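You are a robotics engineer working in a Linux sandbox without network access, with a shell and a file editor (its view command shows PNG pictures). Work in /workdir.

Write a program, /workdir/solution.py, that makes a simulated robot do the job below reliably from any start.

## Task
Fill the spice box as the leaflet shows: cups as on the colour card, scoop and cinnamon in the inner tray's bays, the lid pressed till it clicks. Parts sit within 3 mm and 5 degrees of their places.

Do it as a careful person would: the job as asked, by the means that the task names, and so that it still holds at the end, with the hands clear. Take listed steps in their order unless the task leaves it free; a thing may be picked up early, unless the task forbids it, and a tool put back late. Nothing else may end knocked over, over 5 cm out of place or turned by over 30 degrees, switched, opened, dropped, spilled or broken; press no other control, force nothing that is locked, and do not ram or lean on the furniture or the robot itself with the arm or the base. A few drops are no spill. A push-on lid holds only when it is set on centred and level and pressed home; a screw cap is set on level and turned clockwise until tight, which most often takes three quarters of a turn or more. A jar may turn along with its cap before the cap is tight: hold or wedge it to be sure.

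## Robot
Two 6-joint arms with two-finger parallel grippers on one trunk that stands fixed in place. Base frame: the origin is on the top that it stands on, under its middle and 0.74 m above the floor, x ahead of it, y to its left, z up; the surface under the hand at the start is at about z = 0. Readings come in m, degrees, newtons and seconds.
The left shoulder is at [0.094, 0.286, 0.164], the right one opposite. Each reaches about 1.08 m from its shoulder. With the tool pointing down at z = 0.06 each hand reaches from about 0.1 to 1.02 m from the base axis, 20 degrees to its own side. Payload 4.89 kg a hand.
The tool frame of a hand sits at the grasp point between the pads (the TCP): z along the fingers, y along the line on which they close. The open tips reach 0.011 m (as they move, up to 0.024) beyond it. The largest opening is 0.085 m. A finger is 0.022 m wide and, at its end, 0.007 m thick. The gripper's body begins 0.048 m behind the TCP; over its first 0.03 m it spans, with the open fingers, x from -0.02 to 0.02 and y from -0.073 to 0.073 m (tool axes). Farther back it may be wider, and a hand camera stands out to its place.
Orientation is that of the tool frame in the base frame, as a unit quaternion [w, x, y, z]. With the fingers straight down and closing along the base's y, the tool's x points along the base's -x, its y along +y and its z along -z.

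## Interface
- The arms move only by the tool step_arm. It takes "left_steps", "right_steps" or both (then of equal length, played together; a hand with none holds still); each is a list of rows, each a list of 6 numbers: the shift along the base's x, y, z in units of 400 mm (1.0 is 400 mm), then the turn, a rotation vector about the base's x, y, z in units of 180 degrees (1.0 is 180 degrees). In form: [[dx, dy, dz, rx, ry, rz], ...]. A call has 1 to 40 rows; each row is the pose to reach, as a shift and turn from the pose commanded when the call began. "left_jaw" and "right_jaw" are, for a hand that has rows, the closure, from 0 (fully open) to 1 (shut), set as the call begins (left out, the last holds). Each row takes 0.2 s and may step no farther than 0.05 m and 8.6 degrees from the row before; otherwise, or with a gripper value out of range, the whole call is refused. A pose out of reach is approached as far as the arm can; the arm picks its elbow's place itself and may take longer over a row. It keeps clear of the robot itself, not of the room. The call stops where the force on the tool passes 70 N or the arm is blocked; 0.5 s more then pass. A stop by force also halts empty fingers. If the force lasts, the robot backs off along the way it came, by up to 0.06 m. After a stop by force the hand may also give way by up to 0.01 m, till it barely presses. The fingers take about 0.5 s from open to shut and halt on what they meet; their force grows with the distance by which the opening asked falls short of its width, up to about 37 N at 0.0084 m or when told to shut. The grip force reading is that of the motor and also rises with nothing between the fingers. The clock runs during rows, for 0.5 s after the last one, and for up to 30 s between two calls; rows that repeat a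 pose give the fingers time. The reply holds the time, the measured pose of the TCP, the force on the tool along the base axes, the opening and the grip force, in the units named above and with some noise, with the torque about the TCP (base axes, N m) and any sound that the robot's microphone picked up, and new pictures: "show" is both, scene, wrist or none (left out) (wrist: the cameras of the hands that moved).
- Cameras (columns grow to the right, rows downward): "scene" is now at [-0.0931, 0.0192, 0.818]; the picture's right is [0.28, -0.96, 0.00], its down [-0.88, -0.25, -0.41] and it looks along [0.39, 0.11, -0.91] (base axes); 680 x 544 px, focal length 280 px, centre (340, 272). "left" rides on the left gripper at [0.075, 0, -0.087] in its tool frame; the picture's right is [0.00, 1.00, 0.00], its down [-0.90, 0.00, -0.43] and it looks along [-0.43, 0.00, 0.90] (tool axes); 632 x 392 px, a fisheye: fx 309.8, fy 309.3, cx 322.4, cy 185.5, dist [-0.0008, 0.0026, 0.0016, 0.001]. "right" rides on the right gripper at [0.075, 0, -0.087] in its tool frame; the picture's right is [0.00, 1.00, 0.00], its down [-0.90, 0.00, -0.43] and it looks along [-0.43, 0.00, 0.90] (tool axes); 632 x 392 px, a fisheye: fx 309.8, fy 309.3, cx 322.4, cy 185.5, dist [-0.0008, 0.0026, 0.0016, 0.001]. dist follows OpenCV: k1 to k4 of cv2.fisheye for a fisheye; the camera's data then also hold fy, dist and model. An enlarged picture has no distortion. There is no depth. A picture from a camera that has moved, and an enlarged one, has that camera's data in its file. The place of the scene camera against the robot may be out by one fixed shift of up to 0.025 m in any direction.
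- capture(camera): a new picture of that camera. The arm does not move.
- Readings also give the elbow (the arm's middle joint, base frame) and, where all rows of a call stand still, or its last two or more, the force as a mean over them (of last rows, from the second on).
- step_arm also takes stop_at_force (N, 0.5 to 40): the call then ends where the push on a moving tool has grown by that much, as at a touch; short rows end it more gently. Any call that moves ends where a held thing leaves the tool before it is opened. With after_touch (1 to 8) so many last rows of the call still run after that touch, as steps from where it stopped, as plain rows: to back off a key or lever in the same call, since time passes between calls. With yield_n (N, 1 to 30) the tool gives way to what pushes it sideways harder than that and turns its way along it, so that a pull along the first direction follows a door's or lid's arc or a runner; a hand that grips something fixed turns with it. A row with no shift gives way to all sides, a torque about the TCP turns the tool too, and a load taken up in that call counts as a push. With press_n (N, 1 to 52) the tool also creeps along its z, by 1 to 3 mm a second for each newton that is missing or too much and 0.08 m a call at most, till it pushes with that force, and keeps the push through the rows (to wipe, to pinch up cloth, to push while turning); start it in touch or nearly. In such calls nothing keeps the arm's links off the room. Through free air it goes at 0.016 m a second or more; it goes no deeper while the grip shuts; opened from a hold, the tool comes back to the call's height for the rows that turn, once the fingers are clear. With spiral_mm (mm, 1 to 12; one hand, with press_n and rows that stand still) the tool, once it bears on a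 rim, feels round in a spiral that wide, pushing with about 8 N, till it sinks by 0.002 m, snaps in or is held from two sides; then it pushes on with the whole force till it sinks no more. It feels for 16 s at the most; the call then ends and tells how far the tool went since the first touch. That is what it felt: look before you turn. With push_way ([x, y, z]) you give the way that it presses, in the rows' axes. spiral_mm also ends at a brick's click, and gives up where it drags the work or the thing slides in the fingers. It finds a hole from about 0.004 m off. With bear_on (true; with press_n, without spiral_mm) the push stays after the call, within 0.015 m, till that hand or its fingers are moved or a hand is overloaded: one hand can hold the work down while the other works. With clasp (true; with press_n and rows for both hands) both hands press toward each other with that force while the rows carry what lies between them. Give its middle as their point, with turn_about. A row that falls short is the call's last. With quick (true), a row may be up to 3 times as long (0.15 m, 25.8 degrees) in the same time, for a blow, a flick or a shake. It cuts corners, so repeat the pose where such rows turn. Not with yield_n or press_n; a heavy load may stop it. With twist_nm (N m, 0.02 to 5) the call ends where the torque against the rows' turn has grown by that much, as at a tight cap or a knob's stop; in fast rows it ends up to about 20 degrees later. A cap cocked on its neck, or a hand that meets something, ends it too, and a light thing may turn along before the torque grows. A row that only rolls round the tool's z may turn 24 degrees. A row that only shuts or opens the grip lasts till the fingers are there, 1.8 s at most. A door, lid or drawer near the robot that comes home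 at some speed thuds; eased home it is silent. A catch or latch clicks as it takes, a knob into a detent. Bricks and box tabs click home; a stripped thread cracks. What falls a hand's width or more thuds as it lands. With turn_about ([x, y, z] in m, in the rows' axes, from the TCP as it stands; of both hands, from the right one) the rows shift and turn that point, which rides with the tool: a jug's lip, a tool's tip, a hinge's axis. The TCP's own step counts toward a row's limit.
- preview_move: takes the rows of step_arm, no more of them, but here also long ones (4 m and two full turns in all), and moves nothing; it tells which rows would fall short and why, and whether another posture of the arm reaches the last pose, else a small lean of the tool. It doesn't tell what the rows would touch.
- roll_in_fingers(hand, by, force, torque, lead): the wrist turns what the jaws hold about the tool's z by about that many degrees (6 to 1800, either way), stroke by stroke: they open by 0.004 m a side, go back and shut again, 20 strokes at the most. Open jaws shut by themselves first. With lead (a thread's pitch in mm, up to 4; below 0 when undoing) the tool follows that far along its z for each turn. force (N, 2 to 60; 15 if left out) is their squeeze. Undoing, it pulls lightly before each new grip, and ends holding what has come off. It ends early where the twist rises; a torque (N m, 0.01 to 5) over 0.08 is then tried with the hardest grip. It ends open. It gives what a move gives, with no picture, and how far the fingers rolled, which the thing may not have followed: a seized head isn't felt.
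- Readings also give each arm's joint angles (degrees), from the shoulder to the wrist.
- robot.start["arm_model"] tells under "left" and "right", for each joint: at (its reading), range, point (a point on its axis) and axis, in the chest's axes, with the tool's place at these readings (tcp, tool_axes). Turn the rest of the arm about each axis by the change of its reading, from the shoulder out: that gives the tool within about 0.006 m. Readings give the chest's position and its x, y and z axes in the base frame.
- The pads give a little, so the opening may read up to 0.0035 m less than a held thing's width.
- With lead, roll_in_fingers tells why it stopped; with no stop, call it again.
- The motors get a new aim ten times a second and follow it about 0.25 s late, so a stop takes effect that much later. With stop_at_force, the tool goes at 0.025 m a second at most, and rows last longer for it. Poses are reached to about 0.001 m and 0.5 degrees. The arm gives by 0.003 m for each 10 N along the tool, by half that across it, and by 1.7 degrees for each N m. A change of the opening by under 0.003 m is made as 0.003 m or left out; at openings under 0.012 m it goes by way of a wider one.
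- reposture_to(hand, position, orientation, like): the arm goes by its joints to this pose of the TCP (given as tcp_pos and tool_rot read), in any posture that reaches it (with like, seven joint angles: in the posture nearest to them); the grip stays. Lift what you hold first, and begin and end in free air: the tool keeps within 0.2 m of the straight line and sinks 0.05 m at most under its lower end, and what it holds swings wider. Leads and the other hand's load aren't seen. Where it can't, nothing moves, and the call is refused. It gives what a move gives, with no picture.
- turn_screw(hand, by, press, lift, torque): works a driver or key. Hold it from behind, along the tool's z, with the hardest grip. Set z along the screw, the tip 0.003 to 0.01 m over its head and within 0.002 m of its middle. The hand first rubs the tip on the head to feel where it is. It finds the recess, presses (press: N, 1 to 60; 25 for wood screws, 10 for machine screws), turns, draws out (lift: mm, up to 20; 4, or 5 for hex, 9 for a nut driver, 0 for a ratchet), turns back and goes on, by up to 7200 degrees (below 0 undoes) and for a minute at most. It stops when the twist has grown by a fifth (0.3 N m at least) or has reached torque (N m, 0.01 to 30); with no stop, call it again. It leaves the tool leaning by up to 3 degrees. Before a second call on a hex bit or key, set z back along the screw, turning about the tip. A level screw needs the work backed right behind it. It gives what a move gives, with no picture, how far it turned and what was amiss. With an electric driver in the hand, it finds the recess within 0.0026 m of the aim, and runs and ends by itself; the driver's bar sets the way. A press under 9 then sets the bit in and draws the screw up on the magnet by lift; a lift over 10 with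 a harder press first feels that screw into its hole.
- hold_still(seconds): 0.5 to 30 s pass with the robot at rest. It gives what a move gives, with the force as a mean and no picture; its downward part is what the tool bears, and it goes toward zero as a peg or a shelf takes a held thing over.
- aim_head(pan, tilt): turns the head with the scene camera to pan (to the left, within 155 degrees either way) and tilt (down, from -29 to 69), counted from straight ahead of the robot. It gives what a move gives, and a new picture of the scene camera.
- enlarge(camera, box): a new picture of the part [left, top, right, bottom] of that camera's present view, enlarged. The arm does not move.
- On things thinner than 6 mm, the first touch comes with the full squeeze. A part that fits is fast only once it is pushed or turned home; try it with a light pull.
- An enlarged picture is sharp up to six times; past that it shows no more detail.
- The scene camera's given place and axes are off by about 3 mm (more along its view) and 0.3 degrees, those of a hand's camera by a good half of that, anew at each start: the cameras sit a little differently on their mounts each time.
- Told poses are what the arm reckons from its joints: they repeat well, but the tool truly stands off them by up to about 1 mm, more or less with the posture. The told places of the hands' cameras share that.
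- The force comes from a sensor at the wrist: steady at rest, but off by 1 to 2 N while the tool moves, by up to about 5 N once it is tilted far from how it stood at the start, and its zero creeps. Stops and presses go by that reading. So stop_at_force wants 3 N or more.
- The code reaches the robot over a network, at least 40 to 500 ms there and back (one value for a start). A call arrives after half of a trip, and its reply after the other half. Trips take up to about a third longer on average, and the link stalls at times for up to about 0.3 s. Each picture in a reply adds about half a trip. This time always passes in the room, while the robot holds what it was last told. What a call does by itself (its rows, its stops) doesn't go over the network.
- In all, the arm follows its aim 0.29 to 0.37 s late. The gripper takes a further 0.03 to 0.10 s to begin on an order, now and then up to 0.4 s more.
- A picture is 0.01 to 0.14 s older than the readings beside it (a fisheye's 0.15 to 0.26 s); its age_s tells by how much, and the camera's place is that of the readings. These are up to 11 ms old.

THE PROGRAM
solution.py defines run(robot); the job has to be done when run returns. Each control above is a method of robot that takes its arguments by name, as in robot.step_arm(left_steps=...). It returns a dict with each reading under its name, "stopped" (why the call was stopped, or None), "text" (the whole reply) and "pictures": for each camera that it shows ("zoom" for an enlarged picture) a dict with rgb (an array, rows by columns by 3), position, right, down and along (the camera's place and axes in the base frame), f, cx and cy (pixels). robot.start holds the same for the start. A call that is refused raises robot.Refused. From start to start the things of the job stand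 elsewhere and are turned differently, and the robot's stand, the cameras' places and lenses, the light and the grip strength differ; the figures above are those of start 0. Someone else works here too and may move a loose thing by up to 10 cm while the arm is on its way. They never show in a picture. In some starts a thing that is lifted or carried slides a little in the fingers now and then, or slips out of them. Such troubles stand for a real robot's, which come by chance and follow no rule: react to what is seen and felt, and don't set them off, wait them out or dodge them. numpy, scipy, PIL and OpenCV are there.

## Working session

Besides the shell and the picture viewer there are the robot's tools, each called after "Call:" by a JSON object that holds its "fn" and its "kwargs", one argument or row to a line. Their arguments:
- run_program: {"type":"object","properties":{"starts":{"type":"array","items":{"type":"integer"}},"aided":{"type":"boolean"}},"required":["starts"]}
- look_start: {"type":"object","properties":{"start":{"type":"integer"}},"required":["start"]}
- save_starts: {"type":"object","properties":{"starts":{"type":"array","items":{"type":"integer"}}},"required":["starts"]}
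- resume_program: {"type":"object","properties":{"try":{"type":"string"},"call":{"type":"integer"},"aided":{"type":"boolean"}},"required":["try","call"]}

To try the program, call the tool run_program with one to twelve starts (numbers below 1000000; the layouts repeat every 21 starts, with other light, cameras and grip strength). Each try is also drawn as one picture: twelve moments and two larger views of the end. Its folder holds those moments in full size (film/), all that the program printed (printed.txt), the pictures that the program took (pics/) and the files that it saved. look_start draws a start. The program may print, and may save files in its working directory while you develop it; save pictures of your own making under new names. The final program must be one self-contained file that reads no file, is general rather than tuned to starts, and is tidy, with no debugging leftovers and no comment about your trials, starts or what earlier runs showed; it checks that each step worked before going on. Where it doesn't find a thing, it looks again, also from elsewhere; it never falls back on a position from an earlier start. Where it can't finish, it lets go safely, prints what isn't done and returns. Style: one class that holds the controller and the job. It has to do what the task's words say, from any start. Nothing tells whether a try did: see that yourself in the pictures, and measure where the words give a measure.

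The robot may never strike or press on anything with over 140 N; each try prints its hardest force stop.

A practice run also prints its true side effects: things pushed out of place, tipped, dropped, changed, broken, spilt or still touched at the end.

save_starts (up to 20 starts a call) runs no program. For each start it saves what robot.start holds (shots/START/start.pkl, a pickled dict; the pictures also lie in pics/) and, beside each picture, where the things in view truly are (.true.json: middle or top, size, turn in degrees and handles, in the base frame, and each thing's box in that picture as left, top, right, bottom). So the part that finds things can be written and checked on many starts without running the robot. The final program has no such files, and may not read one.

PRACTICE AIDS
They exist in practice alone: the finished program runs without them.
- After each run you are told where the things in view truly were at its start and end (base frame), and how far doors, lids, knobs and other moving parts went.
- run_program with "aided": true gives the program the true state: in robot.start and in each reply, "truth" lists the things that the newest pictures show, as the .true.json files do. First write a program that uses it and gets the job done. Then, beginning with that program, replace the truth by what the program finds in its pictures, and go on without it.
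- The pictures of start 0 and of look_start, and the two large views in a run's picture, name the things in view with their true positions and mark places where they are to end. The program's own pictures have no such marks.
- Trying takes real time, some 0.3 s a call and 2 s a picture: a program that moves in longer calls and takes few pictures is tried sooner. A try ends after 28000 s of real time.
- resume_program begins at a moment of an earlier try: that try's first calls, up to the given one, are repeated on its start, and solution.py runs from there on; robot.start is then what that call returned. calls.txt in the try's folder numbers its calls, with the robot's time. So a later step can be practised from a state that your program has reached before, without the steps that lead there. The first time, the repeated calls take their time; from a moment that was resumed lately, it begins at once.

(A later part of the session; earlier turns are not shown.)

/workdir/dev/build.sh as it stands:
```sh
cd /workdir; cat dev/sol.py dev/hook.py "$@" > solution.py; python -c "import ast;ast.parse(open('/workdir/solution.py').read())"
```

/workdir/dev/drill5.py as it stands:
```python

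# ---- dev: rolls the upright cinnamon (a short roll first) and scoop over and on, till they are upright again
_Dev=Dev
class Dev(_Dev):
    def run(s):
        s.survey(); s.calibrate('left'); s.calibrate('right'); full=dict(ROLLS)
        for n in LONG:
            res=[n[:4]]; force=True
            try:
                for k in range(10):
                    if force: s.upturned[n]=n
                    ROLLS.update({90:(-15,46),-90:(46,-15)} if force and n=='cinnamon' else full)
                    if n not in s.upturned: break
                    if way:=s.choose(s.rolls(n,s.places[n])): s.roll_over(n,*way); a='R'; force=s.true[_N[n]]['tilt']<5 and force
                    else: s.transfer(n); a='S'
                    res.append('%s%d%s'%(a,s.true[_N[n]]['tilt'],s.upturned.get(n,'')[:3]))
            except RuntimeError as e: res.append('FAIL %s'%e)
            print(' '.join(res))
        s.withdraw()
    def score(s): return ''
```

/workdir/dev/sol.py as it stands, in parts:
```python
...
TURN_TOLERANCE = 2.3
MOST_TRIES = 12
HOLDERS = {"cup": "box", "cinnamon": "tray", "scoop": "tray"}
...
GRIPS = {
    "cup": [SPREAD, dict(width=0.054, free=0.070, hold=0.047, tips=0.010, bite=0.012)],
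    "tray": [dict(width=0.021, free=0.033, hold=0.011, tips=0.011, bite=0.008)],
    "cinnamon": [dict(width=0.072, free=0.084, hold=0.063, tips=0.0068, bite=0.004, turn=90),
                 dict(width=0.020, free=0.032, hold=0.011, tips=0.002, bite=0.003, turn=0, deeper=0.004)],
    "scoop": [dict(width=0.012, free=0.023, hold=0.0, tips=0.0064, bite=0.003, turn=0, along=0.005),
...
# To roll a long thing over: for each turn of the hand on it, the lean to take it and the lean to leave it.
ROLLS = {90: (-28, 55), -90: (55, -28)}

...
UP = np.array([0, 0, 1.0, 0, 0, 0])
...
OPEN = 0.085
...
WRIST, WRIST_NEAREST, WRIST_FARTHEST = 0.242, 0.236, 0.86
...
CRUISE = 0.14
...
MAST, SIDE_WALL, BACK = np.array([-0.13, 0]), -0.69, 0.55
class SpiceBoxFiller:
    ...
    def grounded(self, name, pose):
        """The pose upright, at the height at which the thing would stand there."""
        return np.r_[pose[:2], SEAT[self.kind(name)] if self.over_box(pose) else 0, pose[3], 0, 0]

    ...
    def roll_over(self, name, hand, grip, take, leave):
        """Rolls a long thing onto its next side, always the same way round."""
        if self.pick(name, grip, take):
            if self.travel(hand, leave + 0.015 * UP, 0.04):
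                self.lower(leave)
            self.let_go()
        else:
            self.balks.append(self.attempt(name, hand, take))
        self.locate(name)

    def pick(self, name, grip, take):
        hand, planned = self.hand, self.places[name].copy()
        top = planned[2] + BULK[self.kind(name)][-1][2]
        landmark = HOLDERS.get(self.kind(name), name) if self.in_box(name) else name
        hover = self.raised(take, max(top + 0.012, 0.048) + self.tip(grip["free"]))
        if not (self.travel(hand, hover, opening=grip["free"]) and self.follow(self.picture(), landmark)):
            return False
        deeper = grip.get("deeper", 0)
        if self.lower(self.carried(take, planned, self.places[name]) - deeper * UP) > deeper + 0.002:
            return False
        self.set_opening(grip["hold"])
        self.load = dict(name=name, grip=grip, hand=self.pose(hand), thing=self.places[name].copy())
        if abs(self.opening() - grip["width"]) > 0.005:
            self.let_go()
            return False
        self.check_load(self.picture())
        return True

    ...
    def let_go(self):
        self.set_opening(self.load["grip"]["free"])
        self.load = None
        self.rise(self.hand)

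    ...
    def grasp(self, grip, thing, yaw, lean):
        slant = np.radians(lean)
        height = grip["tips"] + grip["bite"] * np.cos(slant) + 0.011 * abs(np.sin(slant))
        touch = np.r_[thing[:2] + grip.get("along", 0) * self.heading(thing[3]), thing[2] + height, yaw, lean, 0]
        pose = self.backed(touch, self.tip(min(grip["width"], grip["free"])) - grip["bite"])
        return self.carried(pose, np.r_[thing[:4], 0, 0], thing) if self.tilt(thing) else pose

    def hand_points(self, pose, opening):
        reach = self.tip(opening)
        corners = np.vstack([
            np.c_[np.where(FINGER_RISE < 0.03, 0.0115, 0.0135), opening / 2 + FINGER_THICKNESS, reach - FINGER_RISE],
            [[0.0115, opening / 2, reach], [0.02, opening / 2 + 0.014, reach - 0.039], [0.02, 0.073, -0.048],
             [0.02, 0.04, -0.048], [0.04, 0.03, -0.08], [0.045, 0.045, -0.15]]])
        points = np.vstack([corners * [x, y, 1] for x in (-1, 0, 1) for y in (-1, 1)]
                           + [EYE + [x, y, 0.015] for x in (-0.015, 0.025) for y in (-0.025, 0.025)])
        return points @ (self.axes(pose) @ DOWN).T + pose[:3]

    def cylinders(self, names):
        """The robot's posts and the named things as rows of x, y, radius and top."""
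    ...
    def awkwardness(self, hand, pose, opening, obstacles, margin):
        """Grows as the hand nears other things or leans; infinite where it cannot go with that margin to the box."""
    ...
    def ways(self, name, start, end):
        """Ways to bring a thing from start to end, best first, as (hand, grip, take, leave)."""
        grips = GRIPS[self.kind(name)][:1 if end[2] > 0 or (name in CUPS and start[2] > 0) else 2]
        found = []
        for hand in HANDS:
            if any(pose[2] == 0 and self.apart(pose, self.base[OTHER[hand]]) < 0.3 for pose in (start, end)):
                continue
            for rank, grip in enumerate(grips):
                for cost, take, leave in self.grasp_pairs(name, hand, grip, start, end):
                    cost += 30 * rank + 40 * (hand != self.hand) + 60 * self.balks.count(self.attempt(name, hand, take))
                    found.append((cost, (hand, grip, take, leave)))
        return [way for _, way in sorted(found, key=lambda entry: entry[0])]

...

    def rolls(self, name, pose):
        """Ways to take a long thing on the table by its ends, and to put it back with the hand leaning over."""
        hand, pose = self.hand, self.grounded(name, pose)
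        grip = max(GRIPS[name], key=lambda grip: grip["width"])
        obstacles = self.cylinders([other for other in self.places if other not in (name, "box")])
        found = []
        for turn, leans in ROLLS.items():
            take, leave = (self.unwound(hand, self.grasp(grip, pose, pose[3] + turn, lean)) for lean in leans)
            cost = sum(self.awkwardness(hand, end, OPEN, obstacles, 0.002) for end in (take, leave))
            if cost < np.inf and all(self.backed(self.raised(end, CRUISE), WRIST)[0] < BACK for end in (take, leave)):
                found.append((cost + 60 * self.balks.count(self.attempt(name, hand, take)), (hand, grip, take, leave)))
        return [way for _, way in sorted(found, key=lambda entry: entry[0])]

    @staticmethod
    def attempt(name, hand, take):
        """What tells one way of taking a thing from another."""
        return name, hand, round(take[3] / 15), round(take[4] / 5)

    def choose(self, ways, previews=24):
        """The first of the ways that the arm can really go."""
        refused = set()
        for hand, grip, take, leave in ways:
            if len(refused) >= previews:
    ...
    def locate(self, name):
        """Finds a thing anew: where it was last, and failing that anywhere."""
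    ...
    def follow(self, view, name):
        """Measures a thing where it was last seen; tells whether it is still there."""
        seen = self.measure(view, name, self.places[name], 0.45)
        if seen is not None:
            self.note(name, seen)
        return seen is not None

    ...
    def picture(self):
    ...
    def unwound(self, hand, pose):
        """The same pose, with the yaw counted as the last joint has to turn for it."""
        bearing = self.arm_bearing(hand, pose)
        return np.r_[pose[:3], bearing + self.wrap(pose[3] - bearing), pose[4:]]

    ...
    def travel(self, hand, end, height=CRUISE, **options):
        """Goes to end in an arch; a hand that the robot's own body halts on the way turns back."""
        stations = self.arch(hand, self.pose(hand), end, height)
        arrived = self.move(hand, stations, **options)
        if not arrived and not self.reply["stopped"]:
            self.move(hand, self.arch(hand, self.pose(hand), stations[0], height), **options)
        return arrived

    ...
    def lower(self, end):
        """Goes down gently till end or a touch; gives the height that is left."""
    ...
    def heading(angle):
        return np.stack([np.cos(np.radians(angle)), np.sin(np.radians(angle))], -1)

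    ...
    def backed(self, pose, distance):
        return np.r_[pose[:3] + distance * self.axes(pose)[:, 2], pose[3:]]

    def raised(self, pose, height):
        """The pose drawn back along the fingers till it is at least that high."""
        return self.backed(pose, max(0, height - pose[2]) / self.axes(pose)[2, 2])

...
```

```bash
cd /workdir; for r in 1015 1018 1021; do echo == $r; sed -n '/PICK scoop/,$p' runs/036_start$r/log.txt | grep -E "ROLL|STOP|picked|LOCATED|pick scoop|SHORT|let go" | cut -c1-175 | sed -n '14,38p'; done
```

```text
== 1015
 347  451.1   picked True w 0.0691 dz -0.1
 349  454.7   STOP stopped in row 3 (right hand): the force on the tool changed by as much as  [0.2619, -0.182, 0.0309] [0.2, -0.1, 1.0] 0.0691
 349  456.1   let go [0.2619 -0.1820 0.0309 -52 -28] F [0.2, -0.1, 1.0] w 0.0691
 372  485.9   LOCATED scoop [0.2653 -0.1861 -0.0004 34 -5] roll -0 UPTURNED any scoop true ([0.265, -0.188, 0.007], 34.0, 179)
 374  485.9 ROLL [0.2706 -0.1939 0.0203 -56 55] [0.2623 -0.1816 0.0210 -56 -28]
 377  492.3   fit #97 pick scoop [0.2659 -0.1884 -0.0002 31 -5] q 0.55 d(0.6 -2.3 0.2 -2.6 0.0 0.0) err(0.9 -0.4 0.8 -2.8deg TILT 179)
 382  500.5   picked True w 0.0707 dz 1.0
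 383  500.5   STOP stopped in row 8 (right hand): the held thing left the tool; the commanded  [0.2719, -0.1972, 0.0392] [-0.2, 0.1, 0.2] 0.0651
 383  502.7   let go [0.2719 -0.1972 0.0392 -57 10] F [-0.2, 0.1, 0.2] w 0.0651
 406  532.6   LOCATED scoop [0.2650 -0.1959 -0.0004 40 -6] roll 0 UPTURNED any scoop true ([0.264, -0.198, 0.007], 40.0, 179)
 408  532.6 ROLL [0.2711 -0.2031 0.0203 -50 55] [0.2615 -0.1918 0.0210 -50 -28]
 411  538.8   fit #105 pick scoop [0.2662 -0.1984 -0.0002 38 -6] q 0.60 d(1.1 -2.5 0.2 -2.8 0.0 0.0) err(2.2 -0.4 0.8 -2.4deg TILT 179)
 416  547.0   picked True w 0.0704 dz 1.3
 417  547.0   STOP stopped in row 5 (right hand): the held thing left the tool; the commanded  [0.2785, -0.214, 0.0388] [-0.6, 0.0, 0.1] 0.0648
 417  548.8   let go [0.2785 -0.2140 0.0388 -52 26] F [-0.6, 0.0, 0.1] w 0.0648
 440  578.3   LOCATED scoop [0.2663 -0.2078 -0.0003 46 -6] roll -0 UPTURNED any scoop true ([0.266, -0.21, 0.007], 46.0, 179)
 442  578.3 ROLL [0.2731 -0.2143 0.0203 -44 55] [0.2624 -0.2040 0.0210 -44 -28]
 445  584.4   fit #113 pick scoop [0.2675 -0.2096 -0.0009 44 -6] q 0.55 d(1.2 -1.9 -0.7 -2.4 0.0 0.0) err(1.5 0.4 0.1 -2.1deg TILT 179)
 449  591.5   STOP stopped in row 4 (right hand): the held thing left the tool; the commanded  [0.2741, -0.2158, 0.0201] [-2.0, 0.2, 0.7] 0.0632
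 449  593.2   let go [0.2741 -0.2158 0.0201 -46 55] F [-2.0, 0.2, 0.7] w 0.0632
 451  598.0   picked False w 0.0853 dz 119.4
 473  626.7   LOCATED scoop [0.2558 -0.2013 -0.0003 29 -6] roll -0 UPTURNED any scoop true ([0.255, -0.203, 0.007], 29.0, 179)
 475  626.7 ROLL [0.2603 -0.2096 0.0203 -61 55] [0.2532 -0.1965 0.0210 -61 -28]
 478  633.3   fit #120 pick scoop [0.2562 -0.2039 -0.0001 27 -6] q 0.60 d(0.4 -2.7 0.2 -2.1 0.0 0.0) err(1.2 -0.9 0.9 -2.5deg TILT 179)
 482  642.1   let go [0.2613 -0.2127 0.0211 -64 55] F [-2.5, 0.3, 0.1] w 0.0651
== 1018
 341  500.4   STOP stopped in row 3 (right hand): the force on the tool changed by as much as  [0.4161, -0.2959, 0.0259] [-1.5, -0.8, -0.4] 0.0704
 341  501.8   let go [0.4161 -0.2959 0.0259 129 55] F [-1.5, -0.8, -0.4] w 0.0704
 364  535.8   LOCATED scoop [0.4244 -0.3049 -0.0010 36 -6] roll -0 UPTURNED any scoop true ([0.424, -0.305, 0.007], 37.0, 179)
 366  535.8 ROLL [0.4277 -0.3092 0.0210 126 -28] [0.4189 -0.2973 0.0203 126 55]
 369  543.0   fit #92 pick scoop [0.4256 -0.3076 -0.0019 28 -6] q 0.45 d(1.2 -2.7 -0.8 -8.2 0.0 0.0) err(1.6 -2.6 -0.9 -8.8deg TILT 179)
 374  551.7   picked True w 0.0717 dz 0.6
 377  557.3   STOP stopped in row 5 (right hand): the force on the tool changed by as much as  [0.4192, -0.2978, 0.0218] [-1.2, -0.8, -0.3] 0.0707
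 377  559.2   let go [0.4192 -0.2978 0.0218 127 55] F [-1.2, -0.8, -0.3] w 0.0707
 400  614.9   LOCATED scoop [0.4215 -0.3056 0.0049 36 4] roll -0 UPTURNED any scoop true ([0.423, -0.307, 0.01], 37.0, 72)
 402  614.9 ROLL [0.4247 -0.3100 0.0210 126 -28] [0.4160 -0.2979 0.0203 126 55]
 405  622.1   fit #100 pick scoop [0.4240 -0.3107 0.0049 35 4] q 0.40 d(2.5 -5.1 -0.0 -0.9 -0.0 0.0) err(1.0 -3.7 11.9 -2.0deg TILT 72)
 405  622.1   picked False w 0.0853 dz 37.6
 427  675.1   LOCATED scoop [0.4218 -0.3053 0.0052 36 1] roll -0 UPTURNED any scoop true ([0.423, -0.307, 0.01], 37.0, 72)
 429  675.1 ROLL [0.4249 -0.3097 0.0210 126 -28] [0.4163 -0.2976 0.0203 126 55]
 432  682.4   fit #107 pick scoop [0.4311 -0.2951 0.0051 37 1] q 0.35 d(9.3 10.2 -0.1 1.0 -0.0 -0.0) err(8.1 11.9 12.1 -0.3deg TILT 72)
 432  682.4   picked False w 0.0853 dz 37.4
 454  735.6   LOCATED scoop [0.4217 -0.3053 0.0057 36 4] roll -0 UPTURNED any scoop true ([0.423, -0.307, 0.01], 37.0, 72)
 456  735.6 ROLL [0.4249 -0.3097 0.0210 126 -28] [0.4162 -0.2976 0.0203 126 55]
 459  742.8   fit #114 pick scoop [0.4179 -0.3053 0.0063 39 4] q 0.02 d(-3.8 -0.0 0.6 3.1 -0.0 -0.0) err(-5.1 1.7 13.3 2.0deg TILT 72)
 459  742.8   picked False w 0.0853 dz 38.5
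 481  795.6   LOCATED scoop [0.4219 -0.3052 0.0047 36 1] roll -0 UPTURNED any scoop true ([0.423, -0.307, 0.01], 37.0, 72)
 483  795.6 ROLL [0.4250 -0.3095 0.0210 126 -28] [0.4163 -0.2975 0.0203 126 55]
 486  802.9   fit #121 pick scoop [0.4302 -0.2943 0.0046 35 1] q 0.35 d(8.4 10.9 -0.2 -1.0 0.0 -0.0) err(7.2 12.7 11.6 -2.1deg TILT 72)
 486  802.9   picked False w 0.0853 dz 37.7
 508  855.5   LOCATED scoop [0.4217 -0.3056 0.0054 36 3] roll -0 UPTURNED any scoop true ([0.423, -0.307, 0.01], 37.0, 72)
== 1021
 445  729.1   STOP stopped in row 4 (right hand): the held thing left the tool; the commanded  [0.4198, -0.3008, 0.0205] [1.2, 1.5, -2.3] 0.0651
 445  731.0   let go [0.4198 -0.3008 0.0205 96 55] F [1.2, 1.5, -2.3] w 0.0651
 447  736.6   picked False w 0.0853 dz 119.7
 468  790.3   LOCATED scoop [0.4280 -0.3217 0.0036 175 3] roll -0 UPTURNED any scoop true ([0.429, -0.324, 0.01], 175.0, 72)
 470  790.3 ROLL [0.4289 -0.3123 0.0203 85 55] [0.4275 -0.3271 0.0210 85 -28]
 473  798.2   fit #118 pick scoop [0.4289 -0.3206 0.0037 174 3] q 1.00 d(0.9 1.1 0.1 -0.7 -0.0 0.0) err(-0.1 3.4 10.7 -1.0deg TILT 72)
 478  808.6   picked True w 0.0691 dz 0.4
 480  813.1   STOP stopped in row 3 (right hand): the force on the tool changed by as much as  [0.4278, -0.3275, 0.0317] [-0.6, 0.1, 2.4] 0.0691
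 480  814.7   let go [0.4278 -0.3275 0.0317 85 -28] F [-0.6, 0.1, 2.4] w 0.0691
 503  851.9   LOCATED scoop [0.4337 -0.3122 -0.0005 178 -7] roll 0 UPTURNED any scoop true ([0.436, -0.313, 0.007], 178.0, 179)
 505  851.9 ROLL [0.4341 -0.3028 0.0203 88 55] [0.4335 -0.3176 0.0210 88 -28]
 508  859.9   fit #126 pick scoop [0.4345 -0.3107 -0.0002 174 -7] q 0.50 d(0.8 1.5 0.2 -3.4 0.1 -0.0) err(-1.5 2.3 0.8 -3.8deg TILT 179)
 513  870.1   picked True w 0.0707 dz 0.5
 514  870.1   STOP stopped in row 3 (right hand): the held thing left the tool; the commanded  [0.438, -0.28, 0.0392] [0.9, 0.8, -3.1] 0.0651
 514  872.3   let go [0.4380 -0.2800 0.0392 85 46] F [0.9, 0.8, -3.1] w 0.0651
 538  911.0   LOCATED scoop [0.4386 -0.3090 -0.0005 166 -8] roll -0 UPTURNED any scoop true ([0.441, -0.31, 0.007], 167.0, 179)
 540  911.0 ROLL [0.4408 -0.2999 0.0203 76 55] [0.4373 -0.3143 0.0210 76 -28]
 543  918.7   fit #134 pick scoop [0.4413 -0.3089 -0.0015 162 -8] q 0.51 d(2.8 0.2 -1.1 -3.9 -0.0 0.0) err(0.3 1.1 -0.5 -4.8deg TILT 179)
 548  928.8   picked True w 0.0707 dz 0.6
 549  928.8   STOP stopped in row 3 (right hand): the held thing left the tool; the commanded  [0.451, -0.2775, 0.0391] [0.8, 1.0, -2.8] 0.0651
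 549  931.2   let go [0.4510 -0.2775 0.0391 72 47] F [0.8, 1.0, -2.8] w 0.0651
 572  967.3   LOCATED scoop [0.4440 -0.3116 -0.0002 156 -6] roll -0 UPTURNED any scoop true ([0.446, -0.313, 0.007], 156.0, 179)
 579  974.9   fit #142 pick scoop [0.4430 -0.3114 0.0008 156 -6] q 0.83 d(-1.0 0.2 1.0 0.1 0.0 0.0) err(-3.0 1.6 1.8 -0.1deg TILT 179)
 584  983.8   picked True w 0.0121 dz 0.5
 591  997.7   STOP stopped in row 5 (right hand): the force on the tool changed by as much as  [0.3764, -0.3181, 0.0342] [0.4, 0.1, 0.3] 0.0121
```

```bash
cd /workdir; python - <<'E'
s=open('dev/sol.py').read()
def rep(a,b):
    global s
    assert s.count(a)==1,(s.count(a),a)
    s=s.replace(a,b)
rep("ROLLS = {90: (-28, 55), -90: (55, -28)}","ROLLS = {90: (-27, 51), -90: (51, -27)}")
rep("MOST_TRIES = 12","MOST_TRIES = 16")
old=s[s.index("    def rolls(self, name, pose):"):s.index("    @staticmethod\n    def attempt(")]
rep(old,'''    def rolls(self, name, pose):
        """Ways, not yet failed, to take a long thing by its ends and to put it back with the hand leaning over.

        A leaning pad reaches down to the thing only near its lower corner, so the hand aims with that.
        """
        hand, grip, pose = self.hand, self.widest_first(GRIPS[name])[0], self.grounded(name, pose)
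        obstacles = self.cylinders([other for other in self.places if other != name])
        found = []
        for turn, leans in ROLLS.items():
            take, leave = (self.unwound(hand, self.grasp(grip, pose, pose[3] + turn, lean)) for lean in leans)
            take[:2] -= np.sign(take[4]) * 0.004 * self.heading(take[3])
            cost = sum(self.awkwardness(hand, end, OPEN, obstacles, 0.002) for end in (take, leave))
            farthest = max(self.backed(self.raised(end, CRUISE), WRIST)[0] for end in (take, leave))
            if cost < np.inf and farthest < BACK and self.attempt(name, hand, take) not in self.balks:
                found.append((cost, (hand, grip, take, leave)))
        return [way for _, way in sorted(found, key=lambda entry: entry[0])]

    @staticmethod
    def widest_first(grips):
        return sorted(grips, key=lambda grip: -grip["width"])

''')
rep("            for rank, grip in enumerate(grips):","            for rank, grip in enumerate(self.widest_first(grips) if name in self.upturned else grips):")
rep('''        if self.pick(name, grip, take):
            if self.travel(hand, leave + 0.015 * UP, 0.04):
                self.lower(leave)
            self.let_go()
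        else:
            self.balks.append(self.attempt(name, hand, take))
        self.locate(name)
''','''        rolled = self.pick(name, grip, take) and self.travel(hand, leave + 0.015 * UP, 0.04)
        if rolled:
            self.lower(leave)
        else:
            self.balks.append(self.attempt(name, hand, take))
        if self.load:
            self.let_go()
        self.locate(name)
''')
rep('''    def pick(self, name, grip, take):
''','''    def pick(self, name, grip, take):
        """Grips a thing after a last look at it; an upturned one is known better from the look round it."""
''')
rep('''        if not (self.travel(hand, hover, opening=grip["free"]) and self.follow(self.picture(), landmark)):
            return False
''','''        if not self.travel(hand, hover, opening=grip["free"]):
            return False
        if name not in self.upturned and not self.follow(self.picture(), landmark):
            return False
''')
rep('''             [0.02, 0.04, -0.048], [0.04, 0.03, -0.08], [0.045, 0.045, -0.15]]])''','''             [0.02, 0.04, -0.048]], np.linspace([0.04, 0.03, -0.08], [0.046, 0.046, -0.16], 5)])''')
open('dev/sol.py','w').write(s)
E
awk 'length>120' dev/sol.py; python dev/t_wall2.py; sed -i 's/for n in LONG:/for n in LONG[::-1]:/; s/{90:(-15,46),-90:(46,-15)} if force and n==.cinnamon. else full/full/' dev/drill5.py; sed -i 's/for n in LONG\[::-1\]:/for n in ("scoop",):/' dev/drill5.py;  sh dev/build.sh dev/drill5.py
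```

```text
0 tray 573/583 cinn 48/48 scoo 18/18 lid 8199/8199
1 tray 543/543 cinn 16/16 scoo 12/12 lid 6806/6806
2 tray 604/610 cinn 36/36 scoo 5/5 lid 7755/7755
3 tray 613/621 cinn 18/18 scoo 2/2 lid 7401/7401
4 tray 580/584 cinn 36/36 scoo 7/7 lid 7783/7783
5 tray 348/350 cinn 12/12 scoo 6/6 lid 7810/7810
6 tray 252/252 cinn 30/36 scoo 7/7 lid 6953/6953
7 tray 352/352 cinn 58/58 scoo 16/16 lid 7984/7984
8 tray 241/247 cinn 36/36 scoo 3/3 lid 7299/7299
9 turmeric? tray 79/90 CHANGED cinn 30/36 scoo 5/8 lid 6930/6930
10 tray 270/273 cinn 33/34 scoo 18/18 lid 6534/6534
11 tray 610/616 cinn 36/36 scoo 4/4 lid 8090/8090
12 tray 575/585 cinn 14/14 scoo 13/13 lid 8118/8118
13 tray 294/304 cinn 18/18 scoo 18/18 lid 8118/8118
14 turmeric? tray 637/640 cinn 24/24 scoo 2/2 lid 7847/7847
15 tray 591/597 cinn 22/22 scoo 2/2 lid 7966/7966
16 tray 284/284 cinn 10/10 scoo 5/5 lid 6989/6989
17 tray 629/629 cinn 34/36 scoo 17/17 lid 7827/7827
18 mustard? tray 292/338 cinn 20/20 scoo 14/16 lid 6918/6918
19 tray 129/133 cinn 8/14 scoo 18/18 lid 4312/4312
```

Call:
{"fn": "run_program", "kwargs": {
  "starts": [1009,1015,1018,1021,1026,1010,1016,1023],
  "aided": true
}}

```text
start 1009: the program ran to its end; ended at 468 s after 328 calls; force stops 0; side effects: none; picture: runs/037_start1009/film.png
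truly, at the start (base frame, m): spice box middle [0.146, 0.198, 0.037], turned -31.0 degrees; salt cup middle [0.359, 0.276, 0.019], turned 93.0 degrees; turmeric cup middle [0.345, 0.111, 0.019], turned 1.0 degrees; chilli cup middle [0.463, 0.123, 0.019], turned -93.0 degrees; cardamom cup middle [0.188, 0.574, 0.019], turned -144.0 degrees; mustard seed cup middle [0.244, 0.386, 0.019], turned -146.0 degrees; coriander cup middle [0.417, 0.411, 0.019], turned 98.0 degrees; cumin cup middle [0.402, 0.545, 0.019], turned 5.0 degrees; inner tray middle [0.216, -0.086, 0.014], turned 53.0 degrees; spice scoop middle [0.447, -0.227, 0.007], turned -93.0 degrees; cinnamon bundle middle [0.24, -0.274, 0.009], turned -57.0 degrees; spice box lid middle [0.458, -0.038, 0.02], turned -90.0 degrees; colour card middle [0.677, -0.161, 0.124], turned -90.0 degrees; spice box leaflet middle [0.639, 0.289, 0.133], turned -88.0 degrees
truly, at the end (base frame, m): spice box middle [0.146, 0.198, 0.037], turned -31.0 degrees; salt cup middle [0.359, 0.276, 0.019], turned 93.0 degrees; turmeric cup middle [0.345, 0.111, 0.019], turned 1.0 degrees; chilli cup middle [0.463, 0.123, 0.019], turned -93.0 degrees; cardamom cup middle [0.188, 0.574, 0.019], turned -144.0 degrees; mustard seed cup middle [0.244, 0.386, 0.019], turned -146.0 degrees; coriander cup middle [0.417, 0.411, 0.019], turned 98.0 degrees; cumin cup middle [0.402, 0.545, 0.019], turned 5.0 degrees; inner tray middle [0.216, -0.086, 0.014], turned 53.0 degrees; spice scoop middle [0.394, -0.304, 0.007], turned 43.0 degrees; cinnamon bundle middle [0.24, -0.274, 0.009], turned -57.0 degrees; spice box lid middle [0.458, -0.038, 0.02], turned -90.0 degrees; colour card middle [0.677, -0.161, 0.124], turned -90.0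 degrees
scoo S0 R72any R179any R72any R0any S0
END  {}

start 1015: the program ran to its end; ended at 452 s after 304 calls; force stops 0; side effects: none; picture: runs/037_start1015/film.png
truly, at the start (base frame, m): spice box middle [0.222, 0.11, 0.037], turned 174.0 degrees; salt cup middle [0.44, 0.535, 0.019], turned -162.0 degrees; turmeric cup middle [0.344, 0.559, 0.019], turned 97.0 degrees; chilli cup middle [0.454, 0.426, 0.019], turned -149.0 degrees; cardamom cup middle [0.261, 0.449, 0.019], turned 42.0 degrees; mustard seed cup middle [0.125, 0.263, 0.019], turned 8.0 degrees; coriander cup middle [0.343, 0.287, 0.019], turned -58.0 degrees; cumin cup middle [0.199, 0.348, 0.019], turned -81.0 degrees; inner tray middle [0.459, -0.257, 0.014], turned -101.0 degrees; spice scoop middle [0.191, -0.171, 0.007], turned -35.0 degrees; cinnamon bundle middle [0.175, -0.064, 0.009], turned 122.0 degrees; spice box lid middle [0.453, -0.016, 0.02], turned -99.0 degrees; colour card middle [0.682, -0.035, 0.124], turned -90.0 degrees
truly, at the end (base frame, m): spice box middle [0.222, 0.11, 0.037], turned 174.0 degrees; salt cup middle [0.44, 0.535, 0.019], turned -162.0 degrees; turmeric cup middle [0.344, 0.559, 0.019], turned 97.0 degrees; chilli cup middle [0.454, 0.426, 0.019], turned -149.0 degrees; cardamom cup middle [0.261, 0.449, 0.019], turned 42.0 degrees; mustard seed cup middle [0.125, 0.263, 0.019], turned 8.0 degrees; coriander cup middle [0.343, 0.287, 0.019], turned -58.0 degrees; cumin cup middle [0.199, 0.348, 0.019], turned -81.0 degrees; inner tray middle [0.459, -0.257, 0.014], turned -101.0 degrees; spice scoop middle [0.266, -0.18, 0.007], turned 16.0 degrees; cinnamon bundle middle [0.175, -0.064, 0.009], turned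 122.0 degrees; spice box lid middle [0.453, -0.016, 0.02], turned -99.0 degrees
scoo S0 R0 R72any R179any R72any R0
END  {}

start 1018: the program ran to its end; ended at 499 s after 303 calls; force stops 0; side effects: none; picture: runs/037_start1018/film.png
truly, at the start (base frame, m): spice box middle [0.19, 0.021, 0.037], turned 76.0 degrees; salt cup middle [0.311, 0.38, 0.019], turned 27.0 degrees; turmeric cup middle [0.481, 0.429, 0.019], turned 76.0 degrees; chilli cup middle [0.416, 0.154, 0.019], turned -83.0 degrees; cardamom cup middle [0.198, 0.242, 0.019], turned -176.0 degrees; mustard seed cup middle [0.382, 0.063, 0.019], turned -154.0 degrees; coriander cup middle [0.323, 0.265, 0.019], turned -153.0 degrees; cumin cup middle [0.085, 0.211, 0.019], turned -140.0 degrees; inner tray middle [0.219, -0.214, 0.014], turned 92.0 degrees; spice scoop middle [0.509, -0.323, 0.007], turned -109.0 degrees; cinnamon bundle middle [0.288, -0.507, 0.009], turned 148.0 degrees; spice box lid middle [0.457, -0.145, 0.02], turned -92.0 degrees; colour card middle [0.682, -0.185, 0.124], turned -90.0 degrees; spice box leaflet middle [0.653, 0.227, 0.133], turned -92.0 degrees
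truly, at the end (base frame, m): spice box middle [0.19, 0.021, 0.037], turned 76.0 degrees; salt cup middle [0.311, 0.38, 0.019], turned 27.0 degrees; turmeric cup middle [0.481, 0.429, 0.019], turned 76.0 degrees; chilli cup middle [0.416, 0.154, 0.019], turned -83.0 degrees; cardamom cup middle [0.198, 0.242, 0.019], turned -176.0 degrees; mustard seed cup middle [0.382, 0.063, 0.019], turned -154.0 degrees; coriander cup middle [0.323, 0.265, 0.019], turned -153.0 degrees; cumin cup middle [0.085, 0.211, 0.019], turned -140.0 degrees; inner tray middle [0.219, -0.214, 0.014], turned 92.0 degrees; spice scoop middle [0.424, -0.422, 0.007], turned 162.0 degrees; cinnamon bundle middle [0.288, -0.507, 0.009], turned 148.0 degrees; spice box lid middle [0.457, -0.145, 0.02], turned -92.0 degrees; colour card middle [0.682, -0.185, 0.124], turned -90.0 degrees
scoo S0 R72any R179any S179any R72any R0
END  {}

start 1021: the program ran to its end; ended at 713 s after 378 calls; force stops 0; side effects: none; picture: runs/037_start1021/film.png
truly, at the start (base frame, m): spice box middle [0.292, 0.069, 0.037], turned -94.0 degrees; salt cup middle [0.116, 0.096, 0.019], turned -130.0 degrees; turmeric cup middle [0.25, 0.566, 0.019], turned -161.0 degrees; chilli cup middle [0.445, 0.477, 0.019], turned 159.0 degrees; cardamom cup middle [0.382, 0.265, 0.019], turned -107.0 degrees; mustard seed cup middle [0.073, 0.213, 0.019], turned -19.0 degrees; coriander cup middle [0.415, 0.371, 0.019], turned -66.0 degrees; cumin cup middle [0.469, 0.145, 0.019], turned 98.0 degrees; inner tray middle [0.174, -0.156, 0.014], turned -99.0 degrees; spice scoop middle [0.487, -0.287, 0.007], turned 115.0 degrees; cinnamon bundle middle [0.316, -0.183, 0.009], turned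 -71.0 degrees; spice box lid middle [0.473, -0.04, 0.02], turned -90.0 degrees; spice box leaflet middle [0.649, 0.332, 0.133], turned -89.0 degrees; colour card middle [0.682, -0.085, 0.124], turned -90.0 degrees
truly, at the end (base frame, m): spice box middle [0.292, 0.069, 0.037], turned -94.0 degrees; salt cup middle [0.116, 0.096, 0.019], turned -130.0 degrees; turmeric cup middle [0.25, 0.566, 0.019], turned -161.0 degrees; chilli cup middle [0.445, 0.477, 0.019], turned 159.0 degrees; cardamom cup middle [0.382, 0.265, 0.019], turned -107.0 degrees; mustard seed cup middle [0.073, 0.213, 0.019], turned -19.0 degrees; coriander cup middle [0.415, 0.371, 0.019], turned -66.0 degrees; cumin cup middle [0.469, 0.145, 0.019], turned 98.0 degrees; inner tray middle [0.174, -0.156, 0.014], turned -99.0 degrees; spice scoop middle [0.418, -0.317, 0.007], turned 147.0 degrees; cinnamon bundle middle [0.316, -0.183, 0.009], turned -71.0 degrees; spice box lid middle [0.473, -0.04, 0.02], turned -90.0 degrees
scoo S0 R72any R179any R179any S179any S179any R72any R0
END  {}

start 1026: the program ran to its end; ended at 571 s after 368 calls; force stops 0; side effects: none; picture: runs/037_start1026/film.png
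truly, at the start (base frame, m): spice box middle [0.293, -0.004, 0.037], turned -88.0 degrees; salt cup middle [0.368, 0.222, 0.019], turned 176.0 degrees; turmeric cup middle [0.497, 0.389, 0.019], turned -50.0 degrees; chilli cup middle [0.271, 0.204, 0.019], turned -98.0 degrees; cardamom cup middle [0.459, 0.277, 0.019], turned 169.0 degrees; mustard seed cup middle [0.178, 0.476, 0.019], turned -55.0 degrees; coriander cup middle [0.069, 0.204, 0.019], turned 147.0 degrees; cumin cup middle [0.466, 0.125, 0.019], turned -21.0 degrees; inner tray middle [0.399, -0.45, 0.014], turned 84.0 degrees; spice scoop middle [0.265, -0.154, 0.007], turned -167.0 degrees; cinnamon bundle middle [0.172, -0.191, 0.009], turned 176.0 degrees; spice box lid middle [0.473, -0.14, 0.02], turned -90.0 degrees; colour card middle [0.682, -0.185, 0.124], turned -90.0 degrees; spice box leaflet middle [0.658, 0.201, 0.133], turned -89.0 degrees
truly, at the end (base frame, m): spice box middle [0.293, -0.004, 0.037], turned -88.0 degrees; salt cup middle [0.368, 0.222, 0.019], turned 176.0 degrees; turmeric cup middle [0.497, 0.389, 0.019], turned -50.0 degrees; chilli cup middle [0.271, 0.204, 0.019], turned -98.0 degrees; cardamom cup middle [0.459, 0.277, 0.019], turned 169.0 degrees; mustard seed cup middle [0.178, 0.476, 0.019], turned -55.0 degrees; coriander cup middle [0.069, 0.204, 0.019], turned 147.0 degrees; cumin cup middle [0.466, 0.125, 0.019], turned -21.0 degrees; inner tray middle [0.399, -0.45, 0.014], turned 84.0 degrees; spice scoop middle [0.306, -0.268, 0.007], turned -141.0 degrees; cinnamon bundle middle [0.172, -0.191, 0.009], turned 176.0 degrees; spice box lid middle [0.473, -0.14, 0.02], turned -90.0 degrees; colour card middle [0.682, -0.185, 0.124],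 turned -90.0 degrees
scoo S0 S0 R72any R179any S179any S179any R0
END  {}

start 1010: the program ran to its end; ended at 633 s after 344 calls; force stops 0; side effects: none; picture: runs/037_start1010/film.png
truly, at the start (base frame, m): spice box middle [0.206, 0.13, 0.037], turned 168.0 degrees; salt cup middle [0.39, 0.125, 0.019], turned -56.0 degrees; turmeric cup middle [0.292, 0.566, 0.019], turned -151.0 degrees; chilli cup middle [0.439, 0.248, 0.019], turned 149.0 degrees; cardamom cup middle [0.388, 0.457, 0.019], turned 83.0 degrees; mustard seed cup middle [0.31, 0.362, 0.019], turned 167.0 degrees; coriander cup middle [0.21, 0.349, 0.019], turned -106.0 degrees; cumin cup middle [0.216, 0.464, 0.019], turned 110.0 degrees; inner tray middle [0.176, -0.117, 0.014], turned 85.0 degrees; spice scoop middle [0.238, -0.351, 0.007], turned -44.0 degrees; cinnamon bundle middle [0.398, -0.24, 0.009], turned -16.0 degrees; spice box lid middle [0.456, -0.043, 0.02], turned -92.0 degrees; colour card middle [0.682, -0.085, 0.124], turned -90.0 degrees; spice box leaflet middle [0.64, 0.294, 0.133], turned -87.0 degrees
truly, at the end (base frame, m): spice box middle [0.206, 0.13, 0.037], turned 168.0 degrees; salt cup middle [0.39, 0.125, 0.019], turned -56.0 degrees; turmeric cup middle [0.292, 0.566, 0.019], turned -151.0 degrees; chilli cup middle [0.439, 0.248, 0.019], turned 149.0 degrees; cardamom cup middle [0.388, 0.457, 0.019], turned 83.0 degrees; mustard seed cup middle [0.31, 0.362, 0.019], turned 167.0 degrees; coriander cup middle [0.21, 0.349, 0.019], turned -106.0 degrees; cumin cup middle [0.216, 0.464, 0.019], turned 110.0 degrees; inner tray middle [0.176, -0.117, 0.014], turned 85.0 degrees; spice scoop middle [0.338, -0.313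, 0.007], turned -1.0 degrees; cinnamon bundle middle [0.398, -0.24, 0.009], turned -16.0 degrees; spice box lid middle [0.456, -0.043, 0.02], turned -92.0 degrees
scoo S0 R0 S0 R72any R179any R72any R0
END  {}

start 1016: the program ran to its end; ended at 440 s after 316 calls; force stops 0; side effects: none; picture: runs/037_start1016/film.png
truly, at the start (base frame, m): spice box middle [0.204, 0.045, 0.037], turned 84.0 degrees; salt cup middle [0.276, 0.202, 0.019], turned 176.0 degrees; turmeric cup middle [0.416, 0.473, 0.019], turned 67.0 degrees; chilli cup middle [0.332, 0.348, 0.019], turned -125.0 degrees; cardamom cup middle [0.197, 0.374, 0.019], turned 39.0 degrees; mustard seed cup middle [0.45, 0.143, 0.019], turned 154.0 degrees; coriander cup middle [0.111, 0.215, 0.019], turned 50.0 degrees; cumin cup middle [0.456, 0.302, 0.019], turned 17.0 degrees; inner tray middle [0.201, -0.209, 0.014], turned -13.0 degrees; spice scoop middle [0.184, -0.391, 0.007], turned 49.0 degrees; cinnamon bundle middle [0.471, -0.331, 0.009], turned 61.0 degrees; spice box lid middle [0.446, -0.113, 0.02], turned -91.0 degrees; colour card middle [0.682, -0.085, 0.124], turned -90.0 degrees; spice box leaflet middle [0.641, 0.291, 0.133], turned -86.0 degrees
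truly, at the end (base frame, m): spice box middle [0.204, 0.045, 0.037], turned 84.0 degrees; salt cup middle [0.276, 0.202, 0.019], turned 176.0 degrees; turmeric cup middle [0.416, 0.473, 0.019], turned 67.0 degrees; chilli cup middle [0.332, 0.348, 0.019], turned -125.0 degrees; cardamom cup middle [0.197, 0.374, 0.019], turned 39.0 degrees; mustard seed cup middle [0.45, 0.143, 0.019], turned 154.0 degrees; coriander cup middle [0.111, 0.215, 0.019], turned 50.0 degrees; cumin cup middle [0.456, 0.302, 0.019], turned 17.0 degrees; inner tray middle [0.201, -0.209, 0.014], turned -13.0 degrees; spice scoop middle [0.377, -0.291, 0.007], turned 178.0 degrees; cinnamon bundle middle [0.471, -0.331, 0.009], turned 61.0 degrees; spice box lid middle [0.446, -0.113, 0.02], turned -91.0 degrees
scoo S0 S0 R72any R179any R72any R0
END  {}

start 1023: the program ran to its end; ended at 432 s after 269 calls; force stops 0; side effects: none; picture: runs/037_start1023/film.png
truly, at the start (base frame, m): spice box middle [0.237, 0.152, 0.037], turned -91.0 degrees; salt cup middle [0.195, 0.31, 0.019], turned -118.0 degrees; turmeric cup middle [0.312, 0.522, 0.019], turned -26.0 degrees; chilli cup middle [0.196, 0.402, 0.019], turned 127.0 degrees; cardamom cup middle [0.373, 0.614, 0.019], turned -74.0 degrees; mustard seed cup middle [0.289, 0.385, 0.019], turned -152.0 degrees; coriander cup middle [0.427, 0.312, 0.019], turned 119.0 degrees; cumin cup middle [0.173, 0.51, 0.019], turned -105.0 degrees; inner tray middle [0.192, -0.095, 0.014], turned 173.0 degrees; spice scoop middle [0.043, -0.258, 0.007], turned 179.0 degrees; cinnamon bundle middle [0.283, -0.28, 0.009], turned 150.0 degrees; spice box lid middle [0.423, 0.01, 0.02], turned -90.0 degrees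; colour card middle [0.632, -0.035, 0.124], turned -90.0 degrees
truly, at the end (base frame, m): spice box middle [0.237, 0.152, 0.037], turned -91.0 degrees; salt cup middle [0.195, 0.31, 0.019], turned -118.0 degrees; turmeric cup middle [0.312, 0.522, 0.019], turned -26.0 degrees; chilli cup middle [0.196, 0.402, 0.019], turned 127.0 degrees; cardamom cup middle [0.373, 0.614, 0.019], turned -74.0 degrees; mustard seed cup middle [0.289, 0.385, 0.019], turned -152.0 degrees; coriander cup middle [0.427, 0.312, 0.019], turned 119.0 degrees; cumin cup middle [0.173, 0.51, 0.019], turned -105.0 degrees; inner tray middle [0.192, -0.095, 0.014], turned 173.0 degrees; spice scoop middle [0.34, -0.22, 0.007], turned 7.0 degrees; cinnamon bundle middle [0.283, -0.28, 0.009], turned 150.0 degrees; spice box lid middle [0.423, 0.01, 0.02], turned -90.0 degrees
scoo S0 R72any R179any R72any R0
END  {}
```

```bash
cd /workdir; grep -E "ROLL|STOP|picked|LOCATED|fallen|check_scoop|SHORT" runs/037_start1009/log.txt | cut -c1-175 | tail -16; echo; grep -h "check_scoop" runs/03[1-7]_*/log.txt | sed -E 's/.* q ([0-9.]+) .*err\([^T]*(TILT [0-9]+)?\)/\1 \2/' | sort -k3,3n -k1,1n | awk '{k=$3==""?0:$3; a[k]=a[k]" "$1} END{for(k in a) print k":"a[k]}'; grep -c -E "blocked|limit" runs/037*/log.txt | tr '\n' ' '
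```

```text
 208  284.1   LOCATED scoop [0.3886 -0.2369 -0.0002 339 -9] roll 0 UPTURNED any scoop true ([0.387, -0.236, 0.007], -21.0, 179)
 210  284.1 ROLL [0.3882 -0.2380 0.0209 69 -27] [0.3918 -0.2285 0.0207 69 51]
 216  295.0   picked True w 0.072 dz -0.1
 238  321.2   fallen scoop views #61 216 q 0.43 [0.3914 -0.2376 0.0019 341 -4] q 0.30 [0.2411 -0.1099 0.0828 71 14] NOT FOUND
 238  321.2   fallen scoop views #61 54 q 0.73 [0.3916 -0.2355 0.0036 335 2] q 0.50 [0.4128 -0.2450 0.0019 155 -15] found
 243  354.4   fit #63 check_scoop scoop [0.3927 -0.2358 0.0033 335 2] q 0.22 d(1.1 -0.3 -0.3 -0.4 0.0 -0.0) err(2.7 1.2 10.3 -1.1deg TILT 72)
 243  354.4   LOCATED scoop [0.3916 -0.2355 0.0036 335 2] roll 0 UPTURNED any scoop true ([0.39, -0.237, 0.01], -24.0, 72)
 245  354.4 ROLL [0.3911 -0.2366 0.0209 65 -27] [0.3954 -0.2274 0.0207 65 51]
 251  365.2   picked True w 0.0736 dz 0.1
 273  390.5   fallen scoop views #68 54 q 0.83 [0.3939 -0.2355 0.0023 333 -1] q 0.37 [0.3657 -0.2022 0.0037 108 -3] found
 278  402.1   fit #70 check_scoop scoop [0.3933 -0.2353 0.0003 333 -0] q 0.68 d(-0.6 0.2 0.3 0.0 -0.0 -0.0) err(0.3 -0.3 0.3 -0.2deg)
 278  402.1   LOCATED scoop [0.3939 -0.2355 0.0000 333 0] roll 0 UPTURNED any scoop true ([0.393, -0.235, 0.007], -27.0, 0)
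 290  412.7   picked True w 0.0739 dz 0.3
 316  445.8   fallen scoop views #76 54 q 0.84 [0.3942 -0.3041 0.0015 44 0] q 0.29 [0.1978 -0.0633 0.0008 235 -1] found
 321  456.9   fit #78 check_scoop scoop [0.3940 -0.3039 0.0003 43 -0] q 0.96 d(-0.1 0.2 0.3 -0.7 -0.0 -0.0) err(0.0 0.1 0.3 -0.1deg)
 321  456.9   LOCATED scoop [0.3942 -0.3041 0.0000 44 0] roll 0  true ([0.394, -0.304, 0.007], 43.0, 0)

0: 0.68 0.75 0.83 0.83 0.83 0.83 0.86 0.88 0.88 0.90 0.92 0.94 0.94 0.94 0.94 0.94 0.95 0.96 0.96 0.96 0.96 0.96 0.96 0.97 0.97 1.00 1.00 1.00 1.00 1.00 1.00 1.00
72: 0.15 0.20 0.20 0.21 0.21 0.21 0.22 0.22 0.23 0.24 0.24 0.24 0.25 0.25 0.26 0.26 0.26 0.26 0.26 0.27 0.27 0.28 0.28 0.29 0.29 0.31 0.31 0.31 0.31 0.32 0.33 0.34 0.37 0.38
179: 0.39 0.50 0.50 0.50 0.50 0.50 0.50 0.50 0.51 0.52 0.52 0.53 0.53 0.53 0.53 0.53 0.53 0.53 0.53 0.53 0.54 0.54 0.54 0.54 0.54 0.54 0.54 0.54 0.54 0.54 0.54 0.54 0.54 0.54
runs/037_start1009/log.txt:0 runs/037_start1010/log.txt:0 runs/037_start1015/log.txt:0 runs/037_start1016/log.txt:0 runs/037_start1018/log.txt:0 runs/037_start1021/log.txt:0 runs/037_start1023/log.txt:0 runs/037_start1026/log.txt:0 
```

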